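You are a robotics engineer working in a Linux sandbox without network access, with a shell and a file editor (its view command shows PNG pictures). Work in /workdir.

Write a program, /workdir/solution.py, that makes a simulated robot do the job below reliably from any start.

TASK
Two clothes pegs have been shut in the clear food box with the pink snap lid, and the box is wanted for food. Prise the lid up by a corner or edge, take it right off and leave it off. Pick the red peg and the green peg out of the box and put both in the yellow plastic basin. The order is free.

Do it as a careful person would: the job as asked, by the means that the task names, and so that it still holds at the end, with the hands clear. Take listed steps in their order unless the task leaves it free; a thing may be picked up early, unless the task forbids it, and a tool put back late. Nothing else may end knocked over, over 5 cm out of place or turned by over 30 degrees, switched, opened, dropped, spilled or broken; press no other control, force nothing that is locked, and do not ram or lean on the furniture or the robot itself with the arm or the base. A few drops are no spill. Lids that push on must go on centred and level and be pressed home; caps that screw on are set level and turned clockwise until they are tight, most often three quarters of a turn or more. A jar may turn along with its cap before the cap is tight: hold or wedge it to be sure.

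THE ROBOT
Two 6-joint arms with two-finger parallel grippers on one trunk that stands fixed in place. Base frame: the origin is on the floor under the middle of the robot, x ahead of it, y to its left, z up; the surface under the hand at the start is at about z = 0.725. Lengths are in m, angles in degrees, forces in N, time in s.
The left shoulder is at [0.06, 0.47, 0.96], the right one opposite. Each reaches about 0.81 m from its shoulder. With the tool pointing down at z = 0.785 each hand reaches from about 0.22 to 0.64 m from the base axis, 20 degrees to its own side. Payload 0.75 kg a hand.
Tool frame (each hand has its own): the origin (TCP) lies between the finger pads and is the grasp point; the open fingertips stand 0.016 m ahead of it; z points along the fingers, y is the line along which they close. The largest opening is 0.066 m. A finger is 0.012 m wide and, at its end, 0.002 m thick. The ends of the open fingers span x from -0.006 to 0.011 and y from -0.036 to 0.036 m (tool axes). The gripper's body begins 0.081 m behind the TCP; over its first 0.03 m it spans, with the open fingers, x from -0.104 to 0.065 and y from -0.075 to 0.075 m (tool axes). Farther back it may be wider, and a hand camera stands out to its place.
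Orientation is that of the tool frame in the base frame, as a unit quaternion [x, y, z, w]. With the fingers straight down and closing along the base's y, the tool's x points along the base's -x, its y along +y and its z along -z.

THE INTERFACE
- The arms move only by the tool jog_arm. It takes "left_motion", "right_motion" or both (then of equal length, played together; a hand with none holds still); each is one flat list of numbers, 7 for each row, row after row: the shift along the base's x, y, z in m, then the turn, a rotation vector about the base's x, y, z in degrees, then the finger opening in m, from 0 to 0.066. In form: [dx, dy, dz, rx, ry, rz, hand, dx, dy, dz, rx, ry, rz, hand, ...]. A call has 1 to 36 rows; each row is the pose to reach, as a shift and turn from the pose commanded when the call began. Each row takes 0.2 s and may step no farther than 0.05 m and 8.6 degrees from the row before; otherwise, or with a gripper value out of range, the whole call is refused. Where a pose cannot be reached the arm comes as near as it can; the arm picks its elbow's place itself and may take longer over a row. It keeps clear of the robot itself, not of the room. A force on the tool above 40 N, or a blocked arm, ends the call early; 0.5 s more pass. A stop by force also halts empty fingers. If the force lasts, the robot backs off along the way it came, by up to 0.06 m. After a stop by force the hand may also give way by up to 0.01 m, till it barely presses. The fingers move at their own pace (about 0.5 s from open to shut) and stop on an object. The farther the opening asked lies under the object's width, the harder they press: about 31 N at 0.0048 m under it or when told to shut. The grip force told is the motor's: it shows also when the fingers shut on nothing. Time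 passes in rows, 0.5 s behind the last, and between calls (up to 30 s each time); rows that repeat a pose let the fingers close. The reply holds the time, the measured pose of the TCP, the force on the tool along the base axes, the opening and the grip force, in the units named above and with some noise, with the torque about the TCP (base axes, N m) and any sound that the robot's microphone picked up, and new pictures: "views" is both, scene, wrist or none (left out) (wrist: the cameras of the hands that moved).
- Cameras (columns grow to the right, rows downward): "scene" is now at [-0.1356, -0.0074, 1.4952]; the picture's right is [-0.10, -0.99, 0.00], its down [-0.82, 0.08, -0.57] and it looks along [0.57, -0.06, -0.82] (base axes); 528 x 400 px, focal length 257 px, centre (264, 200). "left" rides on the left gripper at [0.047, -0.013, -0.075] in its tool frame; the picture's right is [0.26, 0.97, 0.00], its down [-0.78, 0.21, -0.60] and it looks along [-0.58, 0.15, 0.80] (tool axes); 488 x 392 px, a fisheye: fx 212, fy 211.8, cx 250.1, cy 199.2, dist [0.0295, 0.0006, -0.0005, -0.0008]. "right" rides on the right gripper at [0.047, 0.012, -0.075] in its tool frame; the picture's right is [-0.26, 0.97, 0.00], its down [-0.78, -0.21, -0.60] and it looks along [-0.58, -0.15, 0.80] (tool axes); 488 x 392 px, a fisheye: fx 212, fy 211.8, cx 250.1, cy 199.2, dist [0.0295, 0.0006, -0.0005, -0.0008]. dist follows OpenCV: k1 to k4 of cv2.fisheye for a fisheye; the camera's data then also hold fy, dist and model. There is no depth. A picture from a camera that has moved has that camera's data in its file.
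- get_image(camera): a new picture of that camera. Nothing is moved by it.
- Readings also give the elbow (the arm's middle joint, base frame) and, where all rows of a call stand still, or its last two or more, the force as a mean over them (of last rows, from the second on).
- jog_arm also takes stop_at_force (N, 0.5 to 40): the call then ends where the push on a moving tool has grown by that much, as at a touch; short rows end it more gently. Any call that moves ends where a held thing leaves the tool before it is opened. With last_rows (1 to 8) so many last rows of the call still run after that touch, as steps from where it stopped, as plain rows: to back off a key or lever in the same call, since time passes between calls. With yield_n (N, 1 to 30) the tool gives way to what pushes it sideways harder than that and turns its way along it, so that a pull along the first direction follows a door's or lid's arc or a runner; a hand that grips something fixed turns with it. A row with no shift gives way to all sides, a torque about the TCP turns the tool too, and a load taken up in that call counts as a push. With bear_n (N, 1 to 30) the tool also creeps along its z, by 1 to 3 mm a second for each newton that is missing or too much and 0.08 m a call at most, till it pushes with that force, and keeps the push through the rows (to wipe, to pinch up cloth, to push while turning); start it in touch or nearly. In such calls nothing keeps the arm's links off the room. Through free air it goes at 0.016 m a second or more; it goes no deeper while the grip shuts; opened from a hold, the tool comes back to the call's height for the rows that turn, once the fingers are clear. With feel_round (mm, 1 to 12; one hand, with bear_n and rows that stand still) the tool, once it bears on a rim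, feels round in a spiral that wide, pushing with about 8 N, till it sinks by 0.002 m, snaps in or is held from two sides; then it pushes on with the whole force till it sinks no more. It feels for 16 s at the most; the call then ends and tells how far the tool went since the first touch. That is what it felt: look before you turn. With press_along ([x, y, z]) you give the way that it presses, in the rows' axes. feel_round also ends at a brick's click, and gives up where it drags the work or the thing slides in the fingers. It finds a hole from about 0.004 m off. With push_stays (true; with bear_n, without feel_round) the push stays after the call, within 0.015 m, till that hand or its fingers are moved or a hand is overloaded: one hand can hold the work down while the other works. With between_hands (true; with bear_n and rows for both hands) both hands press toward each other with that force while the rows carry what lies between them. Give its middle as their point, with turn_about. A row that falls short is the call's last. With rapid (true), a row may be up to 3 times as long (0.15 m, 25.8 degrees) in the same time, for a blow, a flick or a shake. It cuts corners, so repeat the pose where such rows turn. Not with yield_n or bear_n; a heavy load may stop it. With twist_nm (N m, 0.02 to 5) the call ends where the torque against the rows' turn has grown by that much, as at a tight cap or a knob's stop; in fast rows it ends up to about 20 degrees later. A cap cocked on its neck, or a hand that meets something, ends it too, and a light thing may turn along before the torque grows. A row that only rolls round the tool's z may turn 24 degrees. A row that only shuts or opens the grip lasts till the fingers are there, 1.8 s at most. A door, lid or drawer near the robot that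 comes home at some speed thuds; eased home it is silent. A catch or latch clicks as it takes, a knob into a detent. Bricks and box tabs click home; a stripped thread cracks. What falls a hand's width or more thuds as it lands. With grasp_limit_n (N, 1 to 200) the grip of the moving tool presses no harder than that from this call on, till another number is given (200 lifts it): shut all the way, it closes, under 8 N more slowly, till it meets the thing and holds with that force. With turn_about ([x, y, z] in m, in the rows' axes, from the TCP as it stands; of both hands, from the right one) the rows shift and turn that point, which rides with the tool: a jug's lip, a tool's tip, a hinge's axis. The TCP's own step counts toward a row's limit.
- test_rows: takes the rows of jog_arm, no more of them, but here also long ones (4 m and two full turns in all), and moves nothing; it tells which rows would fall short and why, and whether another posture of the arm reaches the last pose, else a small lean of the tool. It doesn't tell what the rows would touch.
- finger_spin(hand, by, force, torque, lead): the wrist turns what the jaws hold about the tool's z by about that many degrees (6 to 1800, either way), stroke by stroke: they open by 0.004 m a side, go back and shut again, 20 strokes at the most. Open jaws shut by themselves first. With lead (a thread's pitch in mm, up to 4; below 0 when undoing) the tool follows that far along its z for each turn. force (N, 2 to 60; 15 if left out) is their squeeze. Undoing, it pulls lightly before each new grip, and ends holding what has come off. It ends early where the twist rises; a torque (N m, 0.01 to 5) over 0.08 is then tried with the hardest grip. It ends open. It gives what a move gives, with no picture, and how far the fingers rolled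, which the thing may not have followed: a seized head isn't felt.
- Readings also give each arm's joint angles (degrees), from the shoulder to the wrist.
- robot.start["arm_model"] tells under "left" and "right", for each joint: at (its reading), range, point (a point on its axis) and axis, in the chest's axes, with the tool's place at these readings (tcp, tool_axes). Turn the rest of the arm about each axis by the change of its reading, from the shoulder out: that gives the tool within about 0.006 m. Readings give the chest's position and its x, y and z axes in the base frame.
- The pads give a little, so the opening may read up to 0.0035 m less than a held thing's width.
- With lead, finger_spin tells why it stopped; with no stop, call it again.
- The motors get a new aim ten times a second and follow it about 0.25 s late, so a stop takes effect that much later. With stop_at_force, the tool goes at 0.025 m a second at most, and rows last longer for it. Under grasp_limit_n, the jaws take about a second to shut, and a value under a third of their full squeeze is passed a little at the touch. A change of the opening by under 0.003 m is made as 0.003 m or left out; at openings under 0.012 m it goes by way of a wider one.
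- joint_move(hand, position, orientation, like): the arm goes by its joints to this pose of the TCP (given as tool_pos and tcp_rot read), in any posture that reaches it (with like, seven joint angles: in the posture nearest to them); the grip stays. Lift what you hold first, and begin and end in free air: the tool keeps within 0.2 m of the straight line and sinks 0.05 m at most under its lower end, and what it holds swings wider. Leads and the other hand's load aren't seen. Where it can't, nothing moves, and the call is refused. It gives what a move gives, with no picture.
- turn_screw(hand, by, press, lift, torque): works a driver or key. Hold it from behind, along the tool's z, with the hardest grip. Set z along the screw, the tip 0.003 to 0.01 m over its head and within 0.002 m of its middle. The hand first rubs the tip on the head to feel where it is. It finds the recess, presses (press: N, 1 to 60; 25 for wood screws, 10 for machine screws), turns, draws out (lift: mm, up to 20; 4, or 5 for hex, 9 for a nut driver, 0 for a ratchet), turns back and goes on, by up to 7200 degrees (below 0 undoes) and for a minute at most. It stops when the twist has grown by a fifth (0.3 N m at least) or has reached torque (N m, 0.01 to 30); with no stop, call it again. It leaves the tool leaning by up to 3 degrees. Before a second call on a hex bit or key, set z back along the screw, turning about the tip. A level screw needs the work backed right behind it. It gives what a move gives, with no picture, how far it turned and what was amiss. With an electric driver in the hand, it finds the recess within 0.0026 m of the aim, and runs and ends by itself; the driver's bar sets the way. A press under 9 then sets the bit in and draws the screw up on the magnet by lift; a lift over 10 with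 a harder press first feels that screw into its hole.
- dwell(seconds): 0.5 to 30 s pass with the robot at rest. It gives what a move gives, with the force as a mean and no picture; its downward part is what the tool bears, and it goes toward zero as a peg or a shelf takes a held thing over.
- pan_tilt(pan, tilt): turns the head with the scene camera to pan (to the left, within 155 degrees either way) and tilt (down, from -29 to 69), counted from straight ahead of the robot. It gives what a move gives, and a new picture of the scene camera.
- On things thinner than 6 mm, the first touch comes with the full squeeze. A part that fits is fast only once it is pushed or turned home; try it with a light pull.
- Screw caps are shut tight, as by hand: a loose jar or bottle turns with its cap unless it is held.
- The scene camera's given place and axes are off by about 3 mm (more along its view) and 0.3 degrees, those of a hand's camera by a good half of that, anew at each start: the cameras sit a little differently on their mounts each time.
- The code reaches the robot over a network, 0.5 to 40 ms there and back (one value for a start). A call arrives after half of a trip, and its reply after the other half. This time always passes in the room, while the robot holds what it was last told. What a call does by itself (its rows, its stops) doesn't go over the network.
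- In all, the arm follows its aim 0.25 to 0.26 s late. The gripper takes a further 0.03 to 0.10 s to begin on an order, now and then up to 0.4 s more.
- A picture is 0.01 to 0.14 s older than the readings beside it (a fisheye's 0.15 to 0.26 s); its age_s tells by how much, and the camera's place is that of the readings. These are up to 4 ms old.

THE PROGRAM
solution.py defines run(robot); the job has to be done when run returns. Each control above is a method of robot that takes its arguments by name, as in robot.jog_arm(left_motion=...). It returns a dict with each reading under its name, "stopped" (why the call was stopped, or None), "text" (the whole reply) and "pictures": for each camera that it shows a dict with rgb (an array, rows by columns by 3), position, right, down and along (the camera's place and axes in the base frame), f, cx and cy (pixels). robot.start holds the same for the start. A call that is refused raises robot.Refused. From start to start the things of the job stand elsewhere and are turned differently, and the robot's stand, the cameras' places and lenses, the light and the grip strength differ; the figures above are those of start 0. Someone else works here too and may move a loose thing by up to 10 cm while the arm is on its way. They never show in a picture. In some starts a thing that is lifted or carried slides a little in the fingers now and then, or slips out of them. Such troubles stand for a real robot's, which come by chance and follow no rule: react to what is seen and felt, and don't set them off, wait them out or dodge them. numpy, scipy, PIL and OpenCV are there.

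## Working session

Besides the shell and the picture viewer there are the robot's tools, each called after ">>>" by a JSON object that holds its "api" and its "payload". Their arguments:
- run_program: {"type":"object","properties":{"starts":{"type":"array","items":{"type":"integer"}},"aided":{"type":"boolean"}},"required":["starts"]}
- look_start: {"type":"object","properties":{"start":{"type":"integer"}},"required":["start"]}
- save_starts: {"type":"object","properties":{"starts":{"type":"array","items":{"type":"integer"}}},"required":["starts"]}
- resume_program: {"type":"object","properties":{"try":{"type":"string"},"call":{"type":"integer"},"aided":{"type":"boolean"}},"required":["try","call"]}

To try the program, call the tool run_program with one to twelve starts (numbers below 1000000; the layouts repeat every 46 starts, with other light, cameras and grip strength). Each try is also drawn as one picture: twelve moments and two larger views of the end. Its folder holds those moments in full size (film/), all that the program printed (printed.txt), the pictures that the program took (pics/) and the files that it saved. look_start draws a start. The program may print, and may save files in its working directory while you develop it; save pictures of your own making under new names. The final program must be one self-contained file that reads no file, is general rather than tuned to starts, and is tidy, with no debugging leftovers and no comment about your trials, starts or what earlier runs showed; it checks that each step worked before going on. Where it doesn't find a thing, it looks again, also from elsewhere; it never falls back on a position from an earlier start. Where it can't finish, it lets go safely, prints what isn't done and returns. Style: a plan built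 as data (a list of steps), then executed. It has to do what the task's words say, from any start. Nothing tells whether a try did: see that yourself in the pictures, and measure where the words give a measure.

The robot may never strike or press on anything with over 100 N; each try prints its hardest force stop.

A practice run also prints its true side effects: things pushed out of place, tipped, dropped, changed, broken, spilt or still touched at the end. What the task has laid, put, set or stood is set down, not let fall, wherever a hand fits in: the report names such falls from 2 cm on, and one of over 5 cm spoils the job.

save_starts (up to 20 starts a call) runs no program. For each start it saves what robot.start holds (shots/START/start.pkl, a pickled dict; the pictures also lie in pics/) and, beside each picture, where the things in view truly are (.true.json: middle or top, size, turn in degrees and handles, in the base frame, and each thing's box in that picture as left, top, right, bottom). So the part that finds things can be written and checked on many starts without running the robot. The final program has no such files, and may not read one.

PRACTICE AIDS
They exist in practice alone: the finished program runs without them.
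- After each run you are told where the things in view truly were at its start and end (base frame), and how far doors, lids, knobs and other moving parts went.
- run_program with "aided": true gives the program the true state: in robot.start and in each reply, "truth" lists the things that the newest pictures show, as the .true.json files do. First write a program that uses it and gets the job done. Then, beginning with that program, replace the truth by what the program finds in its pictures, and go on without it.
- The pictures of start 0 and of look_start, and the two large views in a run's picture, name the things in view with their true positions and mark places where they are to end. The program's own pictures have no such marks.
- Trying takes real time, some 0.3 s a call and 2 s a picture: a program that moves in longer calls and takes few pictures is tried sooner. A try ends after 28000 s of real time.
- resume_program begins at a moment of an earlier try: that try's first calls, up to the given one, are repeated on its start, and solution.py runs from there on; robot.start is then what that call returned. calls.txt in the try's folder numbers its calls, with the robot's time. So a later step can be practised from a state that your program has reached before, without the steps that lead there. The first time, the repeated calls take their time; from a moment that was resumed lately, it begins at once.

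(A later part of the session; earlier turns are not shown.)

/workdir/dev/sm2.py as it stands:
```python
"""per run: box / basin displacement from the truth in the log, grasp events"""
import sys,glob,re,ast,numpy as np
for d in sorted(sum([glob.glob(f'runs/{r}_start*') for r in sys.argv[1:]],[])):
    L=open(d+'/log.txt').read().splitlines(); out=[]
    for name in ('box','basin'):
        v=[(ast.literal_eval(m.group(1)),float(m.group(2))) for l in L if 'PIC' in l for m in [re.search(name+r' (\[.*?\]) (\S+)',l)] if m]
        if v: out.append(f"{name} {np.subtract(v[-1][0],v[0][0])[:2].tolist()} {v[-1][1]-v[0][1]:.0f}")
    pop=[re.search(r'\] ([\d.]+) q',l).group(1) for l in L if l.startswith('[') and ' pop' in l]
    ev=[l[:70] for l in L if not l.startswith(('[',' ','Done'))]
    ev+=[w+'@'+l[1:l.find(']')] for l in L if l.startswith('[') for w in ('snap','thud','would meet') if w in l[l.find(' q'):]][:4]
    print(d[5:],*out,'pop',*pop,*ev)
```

>>> {"api": "run_program", "payload": {"starts": [197,232,203,184,185,187,188,189,190,191], "aided": true}}

```text
start 197: the program ran to its end; ended at 307 s after 254 calls; force stops 0; side effects: none; picture: runs/083_start197/film.png
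truly, at the start (base frame, m): food box middle [0.416, 0.05, 0.789], turned 90.0 degrees; plastic basin middle [0.529, -0.24, 0.751], turned -21.0 degrees; lid middle [0.416, 0.05, 0.816], turned 90.0 degrees; round chopping board middle [0.436, 0.05, 0.742], turned 90.0 degrees; tea tray middle [0.565, -0.55, 0.742], turned 87.0 degrees; clothes peg middle [0.617, 0.244, 0.73], turned 90.0 degrees; clothes peg jaw middle [0.617, 0.255, 0.73], turned to -0.0 degrees (shut 0.0, open 26.0); tea cup middle [0.451, -0.619, 0.781], turned 90.0 degrees
truly, at the end (base frame, m): food box middle [0.424, 0.045, 0.789], turned 87.0 degrees; clothes peg middle [0.522, -0.261, 0.743], turned 169.0 degrees; plastic basin middle [0.525, -0.251, 0.751], turned -21.0 degrees; tea cup middle [0.451, -0.619, 0.781], turned 90.0 degrees; tea cup middle [0.458, -0.695, 0.781], turned 90.0 degrees; tea cup middle [0.522, -0.698, 0.781], turned 90.0 degrees; teapot lid middle [0.618, -0.666, 0.888], turned -120.0 degrees; tea tray middle [0.565, -0.55, 0.742], turned 87.0 degrees; teapot middle [0.619, -0.663, 0.818], turned -120.0 degrees; lid middle [0.423, 0.298, 0.73], turned 93.0 degrees; garlic clove middle [0.434, -0.854, 0.732], turned 136.0 degrees; stone pestle middle [0.534, -0.849, 0.8], turned 90.0 degrees; garlic clove middle [0.475, -0.856, 0.732], turned -174.0 degrees; clothes peg jaw middle [0.52, -0.261, 0.732], turned to -0.0 degrees (shut 0.0, open 26.0)
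truly, parts that move: clothes peg jaw turns from 0 (shut) to 26 (open) degrees: -0 at the start, -0 to -0 on the way, -0 at the end; clothes peg jaw turns from 0 (shut) to 26 (open) degrees: -0 at the start, -0 to -0 on the way, -0 at the end; clothes peg jaw turns from 0 (shut) to 26 (open) degrees: -0 at the start, -0 to -0 on the way, -0 at the end; clothes peg jaw turns from 0 (shut) to 26 (open) degrees: -0 at the start, -0 to -0 on the way, -0 at the end; clothes peg jaw turns from 0 (shut) to 26 (open) degrees: -0 at the start, -0 to -0 on the way, -0 at the end; clothes peg jaw turns from 0 (shut) to 26 (open) degrees: -0 at the start, -0 to -0 on the way, -0 at the end; clothes peg jaw turns from 0 (shut) to 26 (open) degrees: -0 at the start, -0 to -0 on the way, -0 at the end; clothes peg jaw turns from 0 (shut) to 26 (open) degrees: -0 at the start, -0 to -0 on the way, -0 at the end
Done: the lid is off and both pegs are in the basin.

start 232: the program ran to its end; ended at 310 s after 252 calls; force stops 0; side effects: none; picture: runs/083_start232/film.png
truly, at the start (base frame, m): food box middle [0.4, 0.109, 0.789], turned 90.0 degrees; plastic basin middle [0.384, -0.127, 0.751], turned -9.0 degrees; lid middle [0.4, 0.109, 0.816], turned 90.0 degrees; round chopping board middle [0.42, 0.109, 0.742], turned 90.0 degrees; clothes peg middle [0.601, 0.303, 0.73], turned 90.0 degrees; clothes peg jaw middle [0.601, 0.314, 0.73], turned to -0.0 degrees (shut 0.0, open 26.0)
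truly, at the end (base frame, m): food box middle [0.402, 0.107, 0.789], turned 88.0 degrees; clothes peg middle [0.376, -0.153, 0.734], turned 86.0 degrees; plastic basin middle [0.381, -0.138, 0.751], turned -9.0 degrees; clothes peg middle [0.375, -0.128, 0.734], turned 89.0 degrees; tea cup middle [0.501, -0.519, 0.781], turned 90.0 degrees; tea cup middle [0.508, -0.595, 0.781], turned 90.0 degrees; tea cup middle [0.572, -0.598, 0.781], turned 90.0 degrees; lid middle [0.405, 0.374, 0.73], turned 94.0 degrees; garlic clove middle [0.485, -0.72, 0.732], turned 111.0 degrees; garlic clove middle [0.526, -0.722, 0.732], turned 161.0 degrees; teapot lid middle [0.668, -0.566, 0.888], turned -120.0 degrees; stone pestle middle [0.584, -0.749, 0.8], turned 90.0 degrees; teapot middle [0.669, -0.563, 0.818], turned -120.0 degrees; tea tray middle [0.615, -0.45, 0.742], turned 87.0 degrees
truly, parts that move: clothes peg jaw turns from 0 (shut) to 26 (open) degrees: -0 at the start, -0 to -0 on the way, -0 at the end; clothes peg jaw turns from 0 (shut) to 26 (open) degrees: -0 at the start, -0 to -0 on the way, -0 at the end; clothes peg jaw turns from 0 (shut) to 26 (open) degrees: -0 at the start, -0 to -0 on the way, -0 at the end; clothes peg jaw turns from 0 (shut) to 26 (open) degrees: -0 at the start, -0 to -0 on the way, -0 at the end; clothes peg jaw turns from 0 (shut) to 26 (open) degrees: -0 at the start, -0 to -0 on the way, -0 at the end; clothes peg jaw turns from 0 (shut) to 26 (open) degrees: -0 at the start, -0 to -0 on the way, -0 at the end; clothes peg jaw turns from 0 (shut) to 26 (open) degrees: -0 at the start, -0 to -0 on the way, -0 at the end; clothes peg jaw turns from 0 (shut) to 26 (open) degrees: -0 at the start, -0 to -0 on the way, -0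 at the end
Done: the lid is off and both pegs are in the basin.

start 203: the program ran to its end; ended at 305 s after 250 calls; force stops 0; side effects: none; picture: runs/083_start203/film.png
truly, at the start (base frame, m): food box middle [0.4, 0.229, 0.789], turned 90.0 degrees; plastic basin middle [0.49, -0.127, 0.751], turned 97.0 degrees; lid middle [0.4, 0.229, 0.816], turned 90.0 degrees; round chopping board middle [0.42, 0.229, 0.742], turned 90.0 degrees; clothes peg middle [0.601, 0.423, 0.73], turned 90.0 degrees; clothes peg jaw middle [0.601, 0.434, 0.73], turned to -0.0 degrees (shut 0.0, open 26.0)
truly, at the end (base frame, m): food box middle [0.41, 0.218, 0.789], turned 91.0 degrees; clothes peg middle [0.483, -0.148, 0.734], turned 89.0 degrees; plastic basin middle [0.488, -0.133, 0.751], turned 97.0 degrees; clothes peg middle [0.485, -0.123, 0.734], turned 92.0 degrees; tea cup middle [0.502, -0.569, 0.781], turned 90.0 degrees; lid middle [0.398, 0.482, 0.73], turned 90.0 degrees; tea cup middle [0.508, -0.645, 0.781], turned 90.0 degrees; tea cup middle [0.573, -0.648, 0.781], turned 90.0 degrees; teapot lid middle [0.668, -0.616, 0.888], turned -120.0 degrees; tea tray middle [0.615, -0.5, 0.742], turned 87.0 degrees; teapot middle [0.67, -0.613, 0.818], turned -120.0 degrees; stone pestle middle [0.584, -0.799, 0.8], turned 90.0 degrees; clothes peg jaw middle [0.601, 0.434, 0.73], turned to -0.0 degrees (shut 0.0, open 26.0); clothes peg middle [0.601, 0.423, 0.73], turned 90.0 degrees; round chopping board middle [0.42, 0.229, 0.742], turned 90.0 degrees
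truly, parts that move: clothes peg jaw turns from 0 (shut) to 26 (open) degrees: -0 at the start, -0 to -0 on the way, -0 at the end; clothes peg jaw turns from 0 (shut) to 26 (open) degrees: -0 at the start, -0 to -0 on the way, -0 at the end; clothes peg jaw turns from 0 (shut) to 26 (open) degrees: -0 at the start, -0 to -0 on the way, -0 at the end; clothes peg jaw turns from 0 (shut) to 26 (open) degrees: -0 at the start, -0 to -0 on the way, -0 at the end; clothes peg jaw turns from 0 (shut) to 26 (open) degrees: -0 at the start, -0 to -0 on the way, -0 at the end; clothes peg jaw turns from 0 (shut) to 26 (open) degrees: -0 at the start, -0 to -0 on the way, -0 at the end; clothes peg jaw turns from 0 (shut) to 26 (open) degrees: -0 at the start, -0 to -0 on the way, -0 at the end; clothes peg jaw turns from 0 (shut) to 26 (open) degrees: -0 at the start, -0 to -0 on the way, -0 at the end
Done: the lid is off and both pegs are in the basin.

start 184: the program ran to its end; ended at 318 s after 261 calls; force stops 0; side effects: none; picture: runs/083_start184/film.png
truly, at the start (base frame, m): food box middle [0.45, 0.02, 0.789], turned 90.0 degrees; plastic basin middle [0.364, -0.228, 0.751], turned -159.0 degrees; lid middle [0.45, 0.02, 0.816], turned 90.0 degrees; round chopping board middle [0.47, 0.02, 0.742], turned 90.0 degrees; clothes peg middle [0.651, 0.214, 0.73], turned 90.0 degrees; clothes peg jaw middle [0.651, 0.225, 0.73], turned to -0.0 degrees (shut 0.0, open 26.0)
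truly, at the end (base frame, m): food box middle [0.46, 0.013, 0.789], turned 91.0 degrees; clothes peg middle [0.369, -0.275, 0.734], turned 87.0 degrees; plastic basin middle [0.373, -0.258, 0.751], turned -157.0 degrees; clothes peg middle [0.375, -0.24, 0.734], turned 107.0 degrees; tea cup middle [0.551, -0.719, 0.781], turned 90.0 degrees; tea cup middle [0.558, -0.795, 0.781], turned 90.0 degrees; clothes peg jaw middle [0.369, -0.264, 0.734], turned to -0.0 degrees (shut 0.0, open 26.0); lid middle [0.45, 0.279, 0.73], turned 96.0 degrees; clothes peg jaw middle [0.371, -0.23, 0.734], turned to -0.0 degrees (shut 0.0, open 26.0); tea tray middle [0.665, -0.65, 0.742], turned 87.0 degrees; tea cup middle [0.622, -0.798, 0.781], turned 90.0 degrees
truly, parts that move: clothes peg jaw turns from 0 (shut) to 26 (open) degrees: -0 at the start, -0 to -0 on the way, -0 at the end; clothes peg jaw turns from 0 (shut) to 26 (open) degrees: -0 at the start, -0 to -0 on the way, -0 at the end; clothes peg jaw turns from 0 (shut) to 26 (open) degrees: -0 at the start, -0 to -0 on the way, -0 at the end; clothes peg jaw turns from 0 (shut) to 26 (open) degrees: -0 at the start, -0 to -0 on the way, -0 at the end; clothes peg jaw turns from 0 (shut) to 26 (open) degrees: -0 at the start, -0 to -0 on the way, -0 at the end; clothes peg jaw turns from 0 (shut) to 26 (open) degrees: -0 at the start, -0 to -0 on the way, -0 at the end; clothes peg jaw turns from 0 (shut) to 26 (open) degrees: -0 at the start, -0 to -0 on the way, -0 at the end; clothes peg jaw turns from 0 (shut) to 26 (open) degrees: -0 at the start, -0 to -0 on the way, -0 at the end
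Done: the lid is off and both pegs are in the basin.

start 185: the program ran to its end; ended at 305 s after 255 calls; force stops 0; side effects: none; picture: runs/083_start185/film.png
truly, at the start (base frame, m): food box middle [0.408, 0.1, 0.789], turned 90.0 degrees; plastic basin middle [0.443, -0.183, 0.751], turned 169.0 degrees; lid middle [0.408, 0.1, 0.816], turned 90.0 degrees; round chopping board middle [0.428, 0.1, 0.742], turned 90.0 degrees; clothes peg middle [0.609, 0.294, 0.73], turned 90.0 degrees; clothes peg jaw middle [0.609, 0.305, 0.73], turned to -0.0 degrees (shut 0.0, open 26.0)
truly, at the end (base frame, m): food box middle [0.414, 0.07, 0.789], turned 89.0 degrees; clothes peg middle [0.437, -0.204, 0.734], turned 89.0 degrees; plastic basin middle [0.442, -0.187, 0.751], turned 168.0 degrees; clothes peg middle [0.437, -0.176, 0.734], turned 88.0 degrees; tea cup middle [0.451, -0.569, 0.781], turned 90.0 degrees; tea cup middle [0.458, -0.645, 0.781], turned 90.0 degrees; tea cup middle [0.522, -0.648, 0.781], turned 90.0 degrees; teapot lid middle [0.618, -0.616, 0.888], turned -120.0 degrees; lid middle [0.391, 0.348, 0.73], turned 88.0 degrees; tea tray middle [0.565, -0.5, 0.742], turned 87.0 degrees; teapot middle [0.619, -0.613, 0.818], turned -120.0 degrees; garlic clove middle [0.434, -0.804, 0.732], turned 136.0 degrees; stone pestle middle [0.534, -0.799, 0.8], turned 90.0 degrees
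truly, parts that move: clothes peg jaw turns from 0 (shut) to 26 (open) degrees: -0 at the start, -0 to -0 on the way, -0 at the end; clothes peg jaw turns from 0 (shut) to 26 (open) degrees: -0 at the start, -0 to -0 on the way, -0 at the end; clothes peg jaw turns from 0 (shut) to 26 (open) degrees: -0 at the start, -0 to -0 on the way, -0 at the end; clothes peg jaw turns from 0 (shut) to 26 (open) degrees: -0 at the start, -0 to -0 on the way, -0 at the end; clothes peg jaw turns from 0 (shut) to 26 (open) degrees: -0 at the start, -0 to -0 on the way, -0 at the end; clothes peg jaw turns from 0 (shut) to 26 (open) degrees: -0 at the start, -0 to -0 on the way, -0 at the end; clothes peg jaw turns from 0 (shut) to 26 (open) degrees: -0 at the start, -0 to -0 on the way, -0 at the end; clothes peg jaw turns from 0 (shut) to 26 (open) degrees: -0 at the start, -0 to -0 on the way, -0 at the end
Done: the lid is off and both pegs are in the basin.

start 187: the program ran to its end; ended at 309 s after 254 calls; force stops 0; side effects: none; picture: runs/083_start187/film.png
truly, at the start (base frame, m): food box middle [0.486, 0.05, 0.789], turned 90.0 degrees; plastic basin middle [0.524, -0.233, 0.751], turned 70.0 degrees; lid middle [0.486, 0.05, 0.816], turned 90.0 degrees; round chopping board middle [0.506, 0.05, 0.742], turned 90.0 degrees; clothes peg middle [0.687, 0.244, 0.73], turned 90.0 degrees; clothes peg jaw middle [0.687, 0.255, 0.73], turned to -0.0 degrees (shut 0.0, open 26.0)
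truly, at the end (base frame, m): food box middle [0.498, 0.022, 0.789], turned 92.0 degrees; clothes peg middle [0.524, -0.252, 0.734], turned 96.0 degrees; plastic basin middle [0.525, -0.232, 0.751], turned 71.0 degrees; tea cup middle [0.502, -0.619, 0.781], turned 90.0 degrees; tea cup middle [0.508, -0.695, 0.781], turned 90.0 degrees; tea cup middle [0.573, -0.698, 0.781], turned 90.0 degrees; teapot lid middle [0.668, -0.666, 0.888], turned -120.0 degrees; tea tray middle [0.615, -0.55, 0.742], turned 87.0 degrees; teapot middle [0.67, -0.663, 0.818], turned -120.0 degrees; lid middle [0.351, 0.246, 0.73], turned 90.0 degrees
truly, parts that move: clothes peg jaw turns from 0 (shut) to 26 (open) degrees: -0 at the start, -0 to -0 on the way, -0 at the end; clothes peg jaw turns from 0 (shut) to 26 (open) degrees: -0 at the start, -0 to -0 on the way, -0 at the end; clothes peg jaw turns from 0 (shut) to 26 (open) degrees: -0 at the start, -0 to -0 on the way, -0 at the end; clothes peg jaw turns from 0 (shut) to 26 (open) degrees: -0 at the start, -0 to -0 on the way, -0 at the end; clothes peg jaw turns from 0 (shut) to 26 (open) degrees: -0 at the start, -0 to -0 on the way, -0 at the end; clothes peg jaw turns from 0 (shut) to 26 (open) degrees: -0 at the start, -0 to -0 on the way, -0 at the end; clothes peg jaw turns from 0 (shut) to 26 (open) degrees: -0 at the start, -0 to -0 on the way, -0 at the end; clothes peg jaw turns from 0 (shut) to 26 (open) degrees: -0 at the start, -0 to -0 on the way, -0 at the end
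Done: the lid is off and both pegs are in the basin.

start 188: the program ran to its end; ended at 305 s after 253 calls; force stops 0; side effects: none; picture: runs/083_start188/film.png
truly, at the start (base frame, m): food box middle [0.4, 0.079, 0.789], turned 90.0 degrees; plastic basin middle [0.579, -0.194, 0.751], turned 103.0 degrees; lid middle [0.4, 0.079, 0.816], turned 90.0 degrees; round chopping board middle [0.42, 0.079, 0.742], turned 90.0 degrees; clothes peg middle [0.601, 0.273, 0.73], turned 90.0 degrees; clothes peg jaw middle [0.601, 0.284, 0.73], turned to -0.0 degrees (shut 0.0, open 26.0)
truly, at the end (base frame, m): food box middle [0.402, 0.078, 0.789], turned 91.0 degrees; clothes peg middle [0.571, -0.212, 0.734], turned 97.0 degrees; plastic basin middle [0.572, -0.198, 0.751], turned 103.0 degrees; tea cup middle [0.502, -0.769, 0.781], turned 90.0 degrees; lid middle [0.381, 0.333, 0.73], turned 93.0 degrees; tea cup middle [0.508, -0.845, 0.781], turned 90.0 degrees; tea tray middle [0.615, -0.7, 0.742], turned 87.0 degrees; tea cup middle [0.573, -0.848, 0.781], turned 90.0 degrees; teapot lid middle [0.668, -0.816, 0.888], turned -120.0 degrees
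truly, parts that move: clothes peg jaw turns from 0 (shut) to 26 (open) degrees: -0 at the start, -0 to -0 on the way, -0 at the end; clothes peg jaw turns from 0 (shut) to 26 (open) degrees: -0 at the start, -0 to -0 on the way, -0 at the end; clothes peg jaw turns from 0 (shut) to 26 (open) degrees: -0 at the start, -0 to -0 on the way, -0 at the end; clothes peg jaw turns from 0 (shut) to 26 (open) degrees: -0 at the start, -0 to -0 on the way, -0 at the end; clothes peg jaw turns from 0 (shut) to 26 (open) degrees: -0 at the start, -0 to -0 on the way, -0 at the end; clothes peg jaw turns from 0 (shut) to 26 (open) degrees: -0 at the start, -0 to -0 on the way, -0 at the end; clothes peg jaw turns from 0 (shut) to 26 (open) degrees: -0 at the start, -0 to -0 on the way, -0 at the end; clothes peg jaw turns from 0 (shut) to 26 (open) degrees: -0 at the start, -0 to -0 on the way, -0 at the end
Done: the lid is off and both pegs are in the basin.

start 189: the program ran to its end; ended at 324 s after 267 calls; force stops 0; side effects: none; picture: runs/083_start189/film.png
truly, at the start (base frame, m): food box middle [0.526, 0.15, 0.789], turned 90.0 degrees; plastic basin middle [0.464, -0.134, 0.751], turned -150.0 degrees; lid middle [0.526, 0.15, 0.816], turned 90.0 degrees; round chopping board middle [0.546, 0.15, 0.742], turned 90.0 degrees
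truly, at the end (base frame, m): food box middle [0.537, 0.135, 0.789], turned 88.0 degrees; clothes peg middle [0.452, -0.149, 0.734], turned 91.0 degrees; plastic basin middle [0.46, -0.131, 0.751], turned -152.0 degrees; clothes peg middle [0.452, -0.124, 0.734], turned 87.0 degrees; tea cup middle [0.458, -0.595, 0.781], turned 90.0 degrees; tea cup middle [0.451, -0.519, 0.781], turned 90.0 degrees; tea cup middle [0.522, -0.598, 0.781], turned 90.0 degrees; teapot lid middle [0.618, -0.566, 0.888], turned -120.0 degrees; garlic clove middle [0.435, -0.72, 0.732], turned 111.0 degrees; garlic clove middle [0.476, -0.722, 0.732], turned 161.0 degrees; stone pestle middle [0.534, -0.749, 0.8], turned 90.0 degrees; lid middle [0.377, 0.349, 0.73], turned 91.0 degrees; teapot middle [0.619, -0.563, 0.818], turned -120.0 degrees; garlic clove middle [0.475, -0.756, 0.732], turned -174.0 degrees; tea tray middle [0.565, -0.45, 0.742], turned 87.0 degrees; stone mortar middle [0.534, -0.854, 0.767], turned 90.0 degrees
truly, parts that move: clothes peg jaw turns from 0 (shut) to 26 (open) degrees: -0 at the start, -0 to -0 on the way, -0 at the end; clothes peg jaw turns from 0 (shut) to 26 (open) degrees: -0 at the start, -0 to -0 on the way, -0 at the end; clothes peg jaw turns from 0 (shut) to 26 (open) degrees: -0 at the start, -0 to -0 on the way, -0 at the end; clothes peg jaw turns from 0 (shut) to 26 (open) degrees: -0 at the start, -0 to -0 on the way, -0 at the end; clothes peg jaw turns from 0 (shut) to 26 (open) degrees: -0 at the start, -0 to -0 on the way, -0 at the end; clothes peg jaw turns from 0 (shut) to 26 (open) degrees: -0 at the start, -0 to -0 on the way, -0 at the end; clothes peg jaw turns from 0 (shut) to 26 (open) degrees: -0 at the start, -0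 to -0 on the way, -0 at the end; clothes peg jaw turns from 0 (shut) to 26 (open) degrees: -0 at the start, -0 to -0 on the way, -0 at the end
Done: the lid is off and both pegs are in the basin.

start 190: the program ran to its end; ended at 314 s after 262 calls; force stops 0; side effects: none; picture: runs/083_start190/film.png
truly, at the start (base frame, m): food box middle [0.45, 0.191, 0.789], turned 90.0 degrees; plastic basin middle [0.591, -0.131, 0.751], turned -66.0 degrees; lid middle [0.45, 0.191, 0.816], turned 90.0 degrees; round chopping board middle [0.47, 0.191, 0.742], turned 90.0 degrees; clothes peg middle [0.651, 0.385, 0.73], turned 90.0 degrees; clothes peg jaw middle [0.651, 0.396, 0.73], turned to -0.0 degrees (shut 0.0, open 26.0)
truly, at the end (base frame, m): food box middle [0.455, 0.157, 0.789], turned 89.0 degrees; clothes peg middle [0.573, -0.148, 0.734], turned 85.0 degrees; plastic basin middle [0.582, -0.138, 0.751], turned -68.0 degrees; tea cup middle [0.552, -0.619, 0.781], turned 90.0 degrees; lid middle [0.445, 0.448, 0.73], turned 89.0 degrees; tea cup middle [0.558, -0.695, 0.781], turned 90.0 degrees; tea cup middle [0.623, -0.698, 0.781], turned 90.0 degrees; tea tray middle [0.665, -0.55, 0.742], turned 87.0 degrees; teapot lid middle [0.718, -0.666, 0.888], turned -120.0 degrees
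truly, parts that move: clothes peg jaw turns from 0 (shut) to 26 (open) degrees: -0 at the start, -0 to -0 on the way, -0 at the end; clothes peg jaw turns from 0 (shut) to 26 (open) degrees: -0 at the start, -0 to -0 on the way, -0 at the end; clothes peg jaw turns from 0 (shut) to 26 (open) degrees: -0 at the start, -0 to -0 on the way, -0 at the end; clothes peg jaw turns from 0 (shut) to 26 (open) degrees: -0 at the start, -0 to -0 on the way, -0 at the end; clothes peg jaw turns from 0 (shut) to 26 (open) degrees: -0 at the start, -0 to -0 on the way, -0 at the end; clothes peg jaw turns from 0 (shut) to 26 (open) degrees: -0 at the start, -0 to -0 on the way, -0 at the end; clothes peg jaw turns from 0 (shut) to 26 (open) degrees: -0 at the start, -0 to -0 on the way, -0 at the end; clothes peg jaw turns from 0 (shut) to 26 (open) degrees: -0 at the start, -0 to -0 on the way, -0 at the end
Done: the lid is off and both pegs are in the basin.

start 191: the program ran to its end; ended at 309 s after 255 calls; force stops 0; side effects: none; picture: runs/083_start191/film.png
truly, at the start (base frame, m): food box middle [0.394, 0.15, 0.789], turned 90.0 degrees; plastic basin middle [0.389, -0.132, 0.751], turned -102.0 degrees; lid middle [0.394, 0.15, 0.816], turned 90.0 degrees; round chopping board middle [0.414, 0.15, 0.742], turned 90.0 degrees; clothes peg middle [0.595, 0.344, 0.73], turned 90.0 degrees; clothes peg jaw middle [0.595, 0.355, 0.73], turned to -0.0 degrees (shut 0.0, open 26.0)
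truly, at the end (base frame, m): food box middle [0.401, 0.134, 0.789], turned 89.0 degrees; clothes peg middle [0.382, -0.167, 0.734], turned 87.0 degrees; plastic basin middle [0.388, -0.149, 0.751], turned -104.0 degrees; clothes peg middle [0.384, -0.138, 0.734], turned 92.0 degrees; tea cup middle [0.551, -0.519, 0.781], turned 90.0 degrees; tea cup middle [0.558, -0.595, 0.781], turned 90.0 degrees; lid middle [0.387, 0.398, 0.73], turned 89.0 degrees; garlic clove middle [0.535, -0.72, 0.732], turned 111.0 degrees; tea cup middle [0.622, -0.598, 0.781], turned 90.0 degrees; garlic clove middle [0.534, -0.754, 0.732], turned 136.0 degrees; garlic clove middle [0.576, -0.722, 0.732], turned 161.0 degrees; garlic clove middle [0.575, -0.756, 0.732], turned -174.0 degrees; stone pestle middle [0.634, -0.749, 0.8], turned 90.0 degrees; teapot lid middle [0.718, -0.566, 0.888], turned -120.0 degrees; tea tray middle [0.665, -0.45, 0.742], turned 87.0 degrees; teapot middle [0.719, -0.563, 0.818], turned -120.0 degrees
truly, parts that move: clothes peg jaw turns from 0 (shut) to 26 (open) degrees: -0 at the start, -0 to -0 on the way, -0 at the end; clothes peg jaw turns from 0 (shut) to 26 (open) degrees: -0 at the start, -0 to -0 on the way, -0 at the end; clothes peg jaw turns from 0 (shut) to 26 (open) degrees: -0 at the start, -0 to -0 on the way, -0 at the end; clothes peg jaw turns from 0 (shut) to 26 (open) degrees: -0 at the start, -0 to -0 on the way, -0 at the end; clothes peg jaw turns from 0 (shut) to 26 (open) degrees: -0 at the start, -0 to -0 on the way, -0 at the end; clothes peg jaw turns from 0 (shut) to 26 (open) degrees: -0 at the start, -0 to -0 on the way, -0 at the end; clothes peg jaw turns from 0 (shut) to 26 (open) degrees: -0 at the start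, -0 to -0 on the way, -0 at the end; clothes peg jaw turns from 0 (shut) to 26 (open) degrees: -0 at the start, -0 to -0 on the way, -0 at the end
Done: the lid is off and both pegs are in the basin.
```

```bash
cd /workdir && python3 dev/sm2.py 083; grep -n -E "set_down|sink|see_basin|PIC|FIND|rise|grip" runs/083_start184/log.txt | tail -75 | cut -c1-230
```

```text
083_start184 box [10, -7] 1 basin [9, -30] 2 pop 0.0213
083_start185 box [6, -30] -1 basin [-1, -4] -1 pop 0.0202
083_start187 box [12, -28] 2 basin [1, 1] 1 pop 0.0211
083_start188 box [2, -1] 1 basin [-7, -4] 0 pop 0.0429
083_start189 box [11, -15] -2 basin [-4, 3] -2 pop 0.0211
083_start190 box [5, -34] -1 basin [-9, -7] -2 pop 0.02
083_start191 box [7, -16] -1 basin [-1, -17] -2 pop 0.0185
083_start197 box [8, -5] -3 basin [-4, -11] 0 pop 0.0214
083_start203 box [10, -11] 1 basin [-2, -6] 0 pop 0.02
083_start232 box [2, -2] -2 basin [-3, -11] 0 pop 0.032
205:   FIND #20 green peg None 0.0
210:  PIC #21 left box [456, 21, 789] 91 0 | peg [448, 15, 769] 91 0 | basin [373, -253, 751] -157 0 | peg [366, -248, 734] 82 0 | lid [450, 279, 730] 96 0 | peg [651, 214, 730] 90 0
211:   FIND #21 red peg ([457, 25, 758], [-0.4, 0.2, 0.2], 'moved', [3, 0, 0]) 0.1
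212:   FIND #21 green peg None 0.0
216:  PIC #22 left box [456, 21, 789] 91 0 | peg [448, 15, 769] 91 0 | basin [373, -253, 751] -157 0 | peg [366, -248, 734] 82 0 | lid [450, 279, 730] 96 0 | peg [651, 214, 730] 90 0
217:   FIND #22 red peg ([460, 26, 760], [-0.4, -0.0, 0.1], 'moved', [3, 1, 2]) 0.1
218:   FIND #22 green peg None 0.0
220:[221.4] sink<pick_peg l [6, -3, -16] -> [468, 26, 767] F [-15, 16, 6] 0.0269 q   
221:[222.3] slide<sink l [0, 0, -4] -> [469, 25, 767] F [-8, 8, 10] 0.0269 q   
222:[223.3] slide<sink l [0, 0, -4] -> [469, 24, 767] F [-14, 15, 12] 0.0271 q   
223:[224.2] slide<sink l [1, -1, 14] -> [470, 24, 767] F [5, -7, 3] 0.0269 q   
224:[225.8] grip<pick_peg l [0, 0, 0] -> [470, 24, 767] F [7, -9, 2] 0.0116 q   
225:[227.3] slide<rise l [2, -3, 34] -> [467, 28, 776] F [0, -2, -8] 0.0116 q   
226:[228.7] slide<rise l [2, -3, 15] -> [471, 23, 794] F [12, -14, -6] 0.0116 q   
227:[230.4] rise<pick_peg l [-20, 9, 62] -> [457, 27, 859] F [17, -19, -3] 0.0116 q   
229:[234.3] set_down<put_on_table l [34, -41, -11] -> [336, -133, 869] F [-10, 23, -1] 0.0116 q   
230:[235.3] set_down<put_on_table l [2, 2, -4] -> [337, -132, 865] F [-12, 26, -1] 0.0116 q   
231:[237.6] set_down<put_on_table l [-1, 4, -112] -> [337, -128, 756] F [-5, 10, 5] 0.0116 q   
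232:[238.6] set_down<put_on_table l [0, -4, 3] -> [338, -130, 756] F [-8, 23, 5] 0.0116 q   
233:[240.1] sink<set_down l [-1, -1, -20] -> [338, -131, 738] F [-4, 14, 7] 0.0116 q   
234:[241.1] slide<sink l [0, 0, -4] -> [337, -130, 733] F [-7, 19, 6] 0.0116 q   
235:[242.0] slide<sink l [0, 0, -5] -> [338, -131, 733] F [-6, 18, 9] 0.0116 q   
236:[243.0] slide<sink l [0, 0, -4] -> [338, -132, 730] F [-8, 21, 10] 0.0116 q   
237:[243.9] slide<sink l [0, 0, -4] -> [339, -134, 730] F [-8, 21, 13] 0.0116 q   
238:[244.8] slide<sink l [1, -2, 15] -> [339, -134, 730] F [9, -21, 0] 0.0116 q   
239:[247.2] grip<set_down l [0, 0, 0] -> [338, -136, 733] F [6, -16, 0] 0.0244 q   
240:[248.8] slide<rise l [1, -1, 30] -> [336, -130, 740] F [10, -24, -10] 0.0245 q   
241:[250.1] slide<rise l [2, -5, 17] -> [338, -134, 755] F [7, -19, -8] 0.0245 q   
242:[251.5] rise<set_down l [-15, 14, 28] -> [326, -122, 786] F [9, -24, -6] 0.0245 q   
248:[260.8] look<see_basin r [0, 0, 0] -> [337, -237, 863] F [2, 1, 8] 0.066 q   
249:  PIC #23 right box [460, 13, 789] 91 0 | peg [316, -142, 730] 87 0 | basin [373, -253, 751] -157 0 | peg [366, -248, 734] 82 0 | lid [450, 279, 730] 96 0
250:   FIND #23 basin ([367, -250, 790], [-0.5, -2.1, 161.0], 'moved', [5, -22, 9]) 0.1
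255:  PIC #24 right box [460, 13, 789] 91 0 | peg [316, -142, 730] 87 0 | basin [373, -253, 751] -157 0 | peg [366, -248, 734] 82 0 | lid [450, 279, 730] 96 0
256:   FIND #24 red peg ([321, -131, 725], [0.0, 0.1, -6.2], 'moved', [-11, 2, -10]) 0.1
257:   FIND #24 green peg None 0.0
260:  PIC #25 right box [460, 13, 789] 91 0 | peg [316, -142, 730] 87 0 | basin [373, -253, 751] -157 0 | peg [366, -248, 734] 82 0 | lid [450, 279, 730] 96 0
261:   FIND #25 red peg ([321, -133, 726], [1.3, 0.4, -6.0], 'moved', [0, -2, 1]) 0.1
262:   FIND #25 green peg None 0.0
266:  PIC #26 right box [460, 13, 789] 91 0 | peg [316, -142, 730] 87 0 | basin [373, -253, 751] -157 0 | lid [450, 279, 730] 96 0
267:   FIND #26 red peg ([320, -134, 727], [0.6, 0.7, -6.0], 'moved', [-1, -1, 1]) 0.1
268:   FIND #26 green peg None 0.0
270:[274.3] sink<pick_peg r [2, -1, -27] -> [325, -138, 730] F [-8, -10, 7] 0.026 q   
271:[275.2] slide<sink r [0, 0, -4] -> [325, -138, 727] F [-10, -12, 13] 0.0263 q   
272:[276.2] slide<sink r [0, 0, -4] -> [325, -137, 727] F [-11, -13, 20] 0.0268 q   
273:[277.1] slide<sink r [1, 2, 10] -> [325, -138, 727] F [-10, -12, 5] 0.0264 q   
274:[278.7] grip<pick_peg r [0, 0, 0] -> [326, -137, 728] F [-6, -6, 4] 0.0129 q   
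275:[280.2] slide<rise r [1, 2, 30] -> [325, -139, 746] F [-2, -2, -11] 0.0129 q   
276:[282.0] rise<pick_peg r [-11, -7, 63] -> [320, -140, 812] F [9, 13, -7] 0.0129 q   
279:[285.8] look<see_basin r [0, 0, 0] -> [338, -237, 886] F [12, 11, -1] 0.0129 q   
280:  PIC #27 right box [460, 13, 789] 91 0 | peg [327, -246, 891] 86 7 | basin [373, -253, 751] -157 0 | peg [366, -248, 734] 82 0 | lid [450, 279, 730] 96 0
281:   FIND #27 basin ([368, -249, 792], [-0.6, -1.7, 161.0], 'moved', [6, -21, 11]) 0.0
284:[289.4] look<see_basin r [0, 0, 0] -> [361, -267, 822] F [2, 2, 7] 0.0129 q   
285:  PIC #28 right box [460, 13, 789] 91 0 | peg [349, -275, 827] 85 6 | basin [373, -253, 751] -157 0 | peg [366, -248, 734] 82 0 | lid [450, 279, 730] 96 0
286:   FIND #28 basin ([370, -252, 786], [-2.5, -2.1, 161.0], 'moved', [3, -3, -6]) 0.1
287:[290.6] set_down<put_in_basin r [22, 4, 1] -> [378, -266, 819] F [-11, -8, 1] 0.0129 q   
288:[291.6] set_down<put_in_basin r [5, 5, 16] -> [382, -264, 822] F [-3, -1, -10] 0.0129 q   
289:[293.1] set_down<put_in_basin r [-11, -5, -68] -> [378, -263, 771] F [5, 2, 6] 0.0129 q   
290:[294.1] set_down<put_in_basin r [6, 3, 0] -> [378, -263, 769] F [-7, -5, 6] 0.0129 q   
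291:[295.6] sink<set_down r [2, 0, -21] -> [380, -263, 749] F [-6, -4, 6] 0.0129 q   
292:[296.6] slide<sink r [0, 0, -4] -> [381, -263, 745] F [-8, -4, 6] 0.0129 q   
293:[297.5] slide<sink r [0, 0, -4] -> [381, -263, 741] F [-5, -3, 7] 0.0129 q   
294:[298.5] slide<sink r [0, 0, -4] -> [381, -263, 737] F [-4, -3, 6] 0.0129 q   
295:[299.4] slide<sink r [0, 0, -4] -> [381, -263, 732] F [-4, -4, 7] 0.0129 q   
296:[300.4] slide<sink r [0, 0, -5] -> [382, -263, 731] F [-10, -6, 14] 0.0129 q   
297:[301.3] slide<sink r [0, 0, -4] -> [382, -263, 730] F [-15, -8, 25] 0.0129 q   
298:[302.3] slide<sink r [2, 1, 10] -> [383, -262, 731] F [-6, -4, 4] 0.0129 q   
299:[303.8] grip<set_down r [0, 0, 0] -> [384, -261, 731] F [-1, 1, 6] 0.0239 q   
300:[305.4] slide<rise r [1, 1, 29] -> [383, -262, 749] F [8, 5, -11] 0.0239 q   
301:[306.7] rise<set_down r [-8, -3, 34] -> [378, -264, 784] F [12, 8, -9] 0.0239 q   
303:[308.8] look<see_basin r [0, 0, 0] -> [355, -261, 847] F [5, 2, -9] 0.0239 q   
304:  PIC #29 right box [460, 13, 789] 91 0 | peg [369, -275, 734] 87 0 | basin [373, -258, 751] -157 0 | peg [375, -240, 734] 107 0 | lid [450, 279, 730] 96 0
305:   FIND #29 basin ([369, -255, 788], [-1.4, -2.2, 161.1], 'moved', [-1, -4, 2]) 0.1
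309:[313.3] look<see_basin r [0, 0, 0] -> [335, -239, 862] F [2, 1, 8] 0.0656 q   
310:  PIC #30 right box [460, 13, 789] 91 0 | peg [369, -275, 734] 87 0 | basin [373, -258, 751] -157 0 | peg [375, -240, 734] 107 0 | lid [450, 279, 730] 96 0
311:   FIND #30 basin ([366, -254, 789], [-0.6, -2.0, 160.9], 'moved', [5, -26, 9]) 0.1
```

View /workdir/runs/083_start184/film.png

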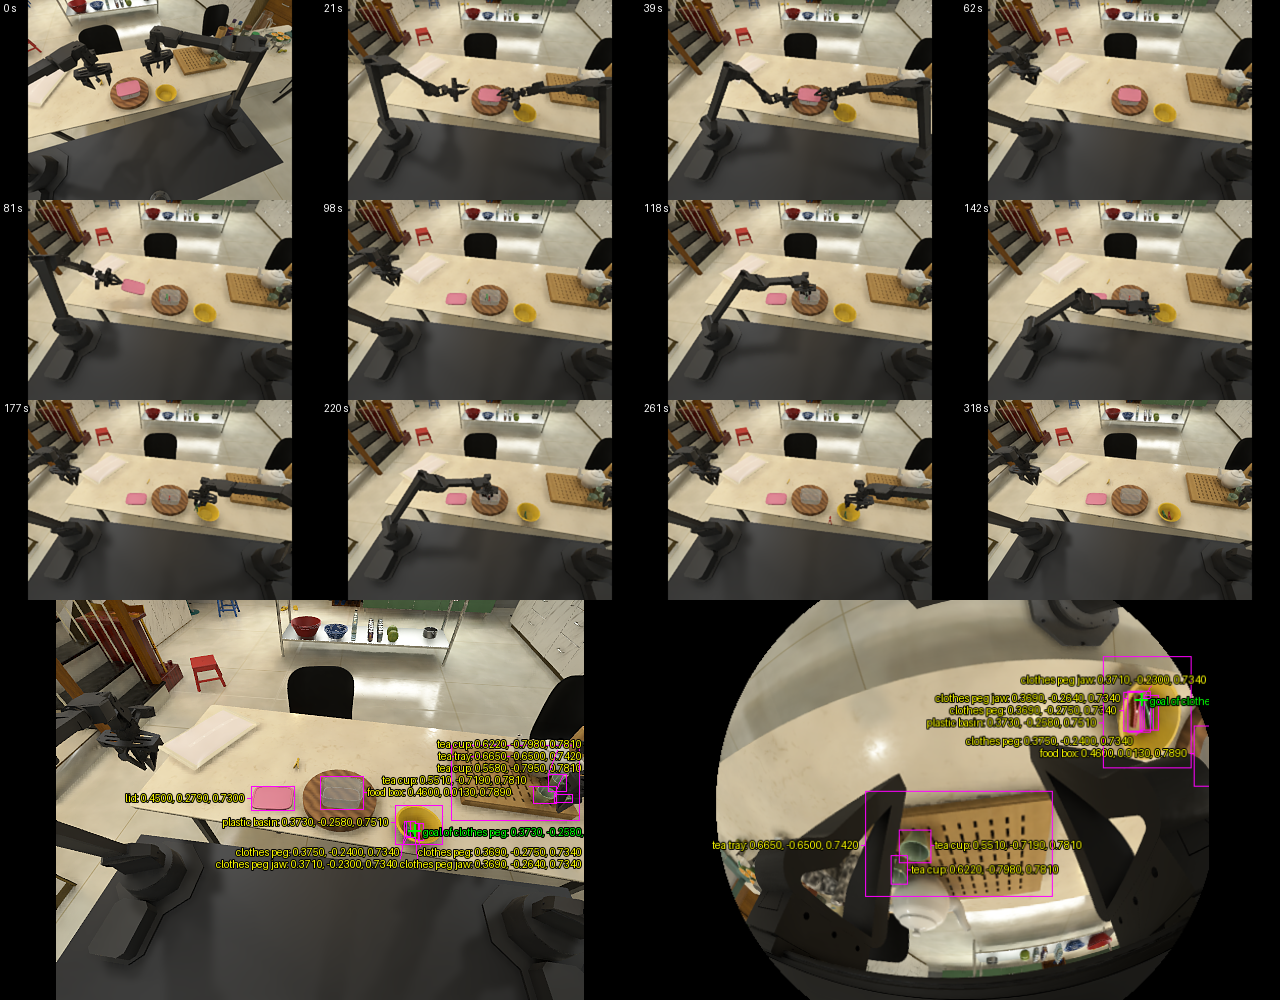

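```bash
cd /workdir && grep -n -E "PIC" runs/083_start184/log.txt | cut -c1-200 | head -22; sed -n 128,175p runs/083_start184/log.txt | cut -c1-170
```

```text
5:  PIC #1 scene box [450, 20, 789] 90 0 | basin [364, -228, 751] -159 0
13:  PIC #2 right box [450, 20, 789] 90 0 | basin [364, -228, 751] -159 0 | lid [450, 20, 816] 90 0 | peg [651, 214, 730] 90 0
17:  PIC #3 right box [450, 20, 789] 90 0 | basin [364, -228, 751] -159 0 | lid [450, 20, 816] 90 0 | peg [651, 214, 730] 90 0
22:  PIC #4 left box [450, 21, 789] 90 0 | peg [441, 15, 769] 90 0 | basin [364, -228, 751] -159 0 | peg [466, 35, 769] 90 0 | lid [450, 21, 816] 90 0 | peg [651, 214, 730] 90 0
27:  PIC #5 left box [450, 22, 789] 90 0 | peg [441, 16, 769] 90 0 | basin [364, -228, 751] -159 0 | peg [466, 36, 769] 90 0 | lid [450, 22, 816] 90 0 | peg [651, 214, 730] 90 0
60:  PIC #6 scene box [450, 23, 789] 92 0 | peg [442, 17, 769] 92 0 | basin [364, -228, 751] -159 0 | peg [466, 38, 769] 92 0
66:  PIC #7 left box [450, 23, 789] 92 0 | peg [442, 17, 769] 92 0 | basin [364, -228, 751] -159 0 | peg [466, 38, 769] 92 0 | lid [450, 21, 819] 91 2 | peg [651, 214, 730] 90 0
71:  PIC #8 left box [450, 23, 789] 92 0 | peg [442, 17, 769] 92 0 | basin [364, -228, 751] -159 0 | peg [466, 38, 769] 92 0 | lid [450, 21, 819] 91 2 | peg [651, 214, 730] 90 0
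88:  PIC #9 scene box [450, 21, 789] 93 0 | peg [442, 15, 769] 92 0 | basin [364, -228, 751] -159 0 | peg [465, 36, 769] 92 0 | lid [450, 279, 730] 96 0
94:  PIC #10 left box [450, 21, 789] 93 0 | peg [442, 15, 769] 92 0 | basin [364, -228, 751] -159 0 | peg [465, 36, 769] 92 0 | lid [450, 279, 730] 96 0 | peg [651, 214, 730] 90 0
100:  PIC #11 left box [450, 21, 789] 93 0 | peg [442, 15, 769] 92 0 | basin [364, -228, 751] -159 0 | peg [465, 36, 769] 92 0 | lid [450, 279, 730] 96 0 | peg [651, 214, 730] 90 0
107:  PIC #12 left box [450, 21, 789] 93 0 | peg [442, 15, 769] 92 0 | basin [364, -228, 751] -159 0 | peg [465, 36, 769] 92 0 | lid [450, 279, 730] 96 0 | peg [651, 214, 730] 90 0
138:  PIC #13 right box [456, 21, 789] 91 0 | peg [448, 15, 769] 91 0 | basin [364, -228, 751] -159 0 | peg [328, -144, 730] 86 0 | lid [450, 279, 730] 96 0
144:  PIC #14 right box [456, 21, 789] 91 0 | peg [448, 15, 769] 91 0 | basin [364, -228, 751] -159 0 | peg [328, -144, 730] 86 0 | lid [450, 279, 730] 96 0
151:  PIC #15 right box [456, 21, 789] 91 0 | peg [448, 15, 769] 91 0 | basin [364, -228, 751] -159 0 | peg [328, -144, 730] 86 0 | lid [450, 279, 730] 96 0
157:  PIC #16 right box [456, 21, 789] 91 0 | peg [448, 15, 769] 91 0 | basin [373, -241, 751] -157 0 | peg [328, -144, 730] 86 0 | lid [450, 279, 730] 96 0
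172:  PIC #17 right box [456, 21, 789] 91 0 | peg [448, 15, 769] 91 0 | basin [375, -248, 751] -157 0 | peg [328, -245, 893] 80 7 | lid [450, 279, 730] 96 0
178:  PIC #18 right box [456, 21, 789] 91 0 | peg [448, 15, 769] 91 0 | basin [375, -248, 751] -157 0 | peg [354, -244, 829] 80 6 | lid [450, 279, 730] 96 0
195:  PIC #19 right box [456, 21, 789] 91 0 | peg [448, 15, 769] 91 0 | basin [373, -253, 751] -157 0 | peg [366, -248, 734] 82 0 | lid [450, 279, 730] 96 0
203:  PIC #20 left box [456, 21, 789] 91 0 | peg [448, 15, 769] 91 0 | basin [373, -253, 751] -157 0 | peg [366, -248, 734] 82 0 | lid [450, 279, 730] 96 0 | peg [651, 214, 730] 90 0
210:  PIC #21 left box [456, 21, 789] 91 0 | peg [448, 15, 769] 91 0 | basin [373, -253, 751] -157 0 | peg [366, -248, 734] 82 0 | lid [450, 279, 730] 96 0 | peg [651, 214, 730] 90 0
216:  PIC #22 left box [456, 21, 789] 91 0 | peg [448, 15, 769] 91 0 | basin [373, -253, 751] -157 0 | peg [366, -248, 734] 82 0 | lid [450, 279, 730] 96 0 | peg [651, 214, 730] 90 0
[138.7] grip<set_down l [0, 0, 0] -> [351, -137, 732] F [6, -20, 0] 0.0234 q   
[140.2] slide<rise l [1, -2, 31] -> [350, -131, 740] F [11, -26, -11] 0.0239 q   
[141.6] slide<rise l [1, -5, 17] -> [351, -135, 754] F [7, -19, -7] 0.0239 q   
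[142.9] rise<set_down l [-13, 14, 29] -> [342, -125, 788] F [10, -23, -7] 0.0239 q   
[144.7] travel<park l [1, -2, 148] -> [344, -132, 930] F [0, -1, -9] 0.0239 q   
[147.2] swing<travel l JM -> [319, 570, 967] F [12, 4, -1] 0.0239 q [-21, -12, 118, 0, 75, -21]  
[148.1] travel<park l [-3, 0, 10] -> [316, 570, 976] F [12, 3, 1] 0.0239 q   
[150.1] swing<travel r JM -> [333, -242, 925] F [-9, -8, 0] 0.066 q [42, -2, 117, -5, 55, 44]  
[151.2] travel<go_over r [0, 1, -68] -> [336, -236, 863] F [3, 2, 6] 0.066 q   
[152.2] look<see_basin r [0, 0, 0] -> [336, -236, 862] F [1, 1, 7] 0.066 q   
  PIC #13 right box [456, 21, 789] 91 0 | peg [448, 15, 769] 91 0 | basin [364, -228, 751] -159 0 | peg [328, -144, 730] 86 0 | lid [450, 279, 730] 96 0
   FIND #13 basin ([360, -226, 790], [-0.6, -1.9, 161.0], 'moved', [-2, 2, 10]) 0.0
[153.4] travel<go_over r [3, 3, 83] -> [337, -238, 928] F [-1, 0, -10] 0.026 q   
[154.4] swing<travel r JM -> [310, -153, 925] F [-9, -12, -4] 0.026 q [54, 6, 107, -5, 57, 55]  
[155.8] travel<go_over r [-1, 1, -78] -> [312, -147, 853] F [3, 3, 6] 0.026 q   
[156.7] look<pick_peg r [0, 0, 0] -> [312, -147, 851] F [3, 1, 7] 0.026 q   
  PIC #14 right box [456, 21, 789] 91 0 | peg [448, 15, 769] 91 0 | basin [364, -228, 751] -159 0 | peg [328, -144, 730] 86 0 | lid [450, 279, 730] 96 0
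   FIND #14 green peg ([334, -133, 722], [1.5, 0.3, -7.9], 'moved', [1, 2, -11]) 0.1
   FIND #14 red peg None 0.0
[158.5] pick_peg<move_peg r [16, 2, -57] -> [324, -145, 792] F [-2, -1, 5] 0.026 q   
[159.4] pick_peg<move_peg r [7, 7, 18] -> [326, -144, 793] F [0, 0, -8] 0.026 q   
[160.3] pick_peg<move_peg r [1, 2, 3] -> [327, -142, 794] F [-2, -2, -10] 0.026 q   
[161.3] look<pick_peg r [0, 0, 0] -> [328, -141, 795] F [-2, -1, -10] 0.026 q   
  PIC #15 right box [456, 21, 789] 91 0 | peg [448, 15, 769] 91 0 | basin [364, -228, 751] -159 0 | peg [328, -144, 730] 86 0 | lid [450, 279, 730] 96 0
   FIND #15 green peg ([332, -134, 726], [1.4, 0.3, -7.6], 'moved', [-2, -2, 4]) 0.1
   FIND #15 red peg None 0.0
[163.1] pick_peg<move_peg r [4, -2, -64] -> [334, -142, 746] F [-8, -10, 7] 0.026 q   
[164.0] pick_peg<move_peg r [1, 4, -1] -> [337, -137, 746] F [-9, -12, 4] 0.026 q   
[164.9] look<pick_peg r [0, 0, 0] -> [337, -137, 746] F [-7, -10, 4] 0.026 q   
  PIC #16 right box [456, 21, 789] 91 0 | peg [448, 15, 769] 91 0 | basin [373, -241, 751] -157 0 | peg [328, -144, 730] 86 0 | lid [450, 279, 730] 96 0
   FIND #16 green peg ([332, -135, 727], [0.9, 0.9, -7.5], 'moved', [-1, -1, 1]) 0.1
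   FIND #16 red peg None 0.0
[166.1] pick_peg<move_peg r [0, 1, 13] -> [336, -138, 746] F [9, 12, -9] 0.026 q   
[167.4] sink<pick_peg r [3, -2, -28] -> [337, -138, 732] F [-9, -10, 6] 0.0259 q   
[168.4] slide<sink r [0, 0, -4] -> [337, -138, 729] F [-6, -8, 7] 0.026 q   
[169.3] slide<sink r [0, 0, -4] -> [338, -138, 728] F [-10, -11, 14] 0.0264 q   
[170.3] slide<sink r [0, 0, -4] -> [338, -137, 728] F [-13, -13, 23] 0.0269 q   
[171.2] slide<sink r [1, 2, 12] -> [338, -138, 728] F [-8, -8, 5] 0.0263 q   
[172.8] grip<pick_peg r [0, 0, 0] -> [339, -138, 728] F [-1, -3, 2] 0.0126 q   
[174.3] slide<rise r [-2, -2, 25] -> [338, -140, 744] F [10, 10, -10] 0.0126 q   
[176.1] rise<pick_peg r [-12, -6, 64] -> [328, -144, 809] F [10, 12, -8] 0.0126 q   
[177.4] slide<carry r [3, 3, 74] -> [328, -142, 879] F [-1, -1, -11] 0.0126 q   
[179.0] carry<put_in_basin r [11, -99, 0] -> [342, -236, 888] F [11, 11, -1] 0.0126 q   
[179.9] look<see_basin r [0, 0, 0] -> [342, -237, 888] F [11, 12, -2] 0.0126 q   
  PIC #17 right box [456, 21, 789] 91 0 | peg [448, 15, 769] 91 0 | basin [375, -248, 751] -157 0 | peg [328, -245, 893] 80 7 | lid [450, 279, 730] 96 0
   FIND #17 basin ([369, -243, 792], [-0.3, -1.8, 161.1], 'moved', [8, -16, 12]) 0.1
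[181.2] carry<put_in_basin r [9, -19, -36] -> [351, -255, 864] F [1, 2, 8] 0.0126 q   
[182.6] put_in_basin<move_peg r [16, 18, -41] -> [363, -243, 819] F [-10, -9, 4] 0.0126 q   
```

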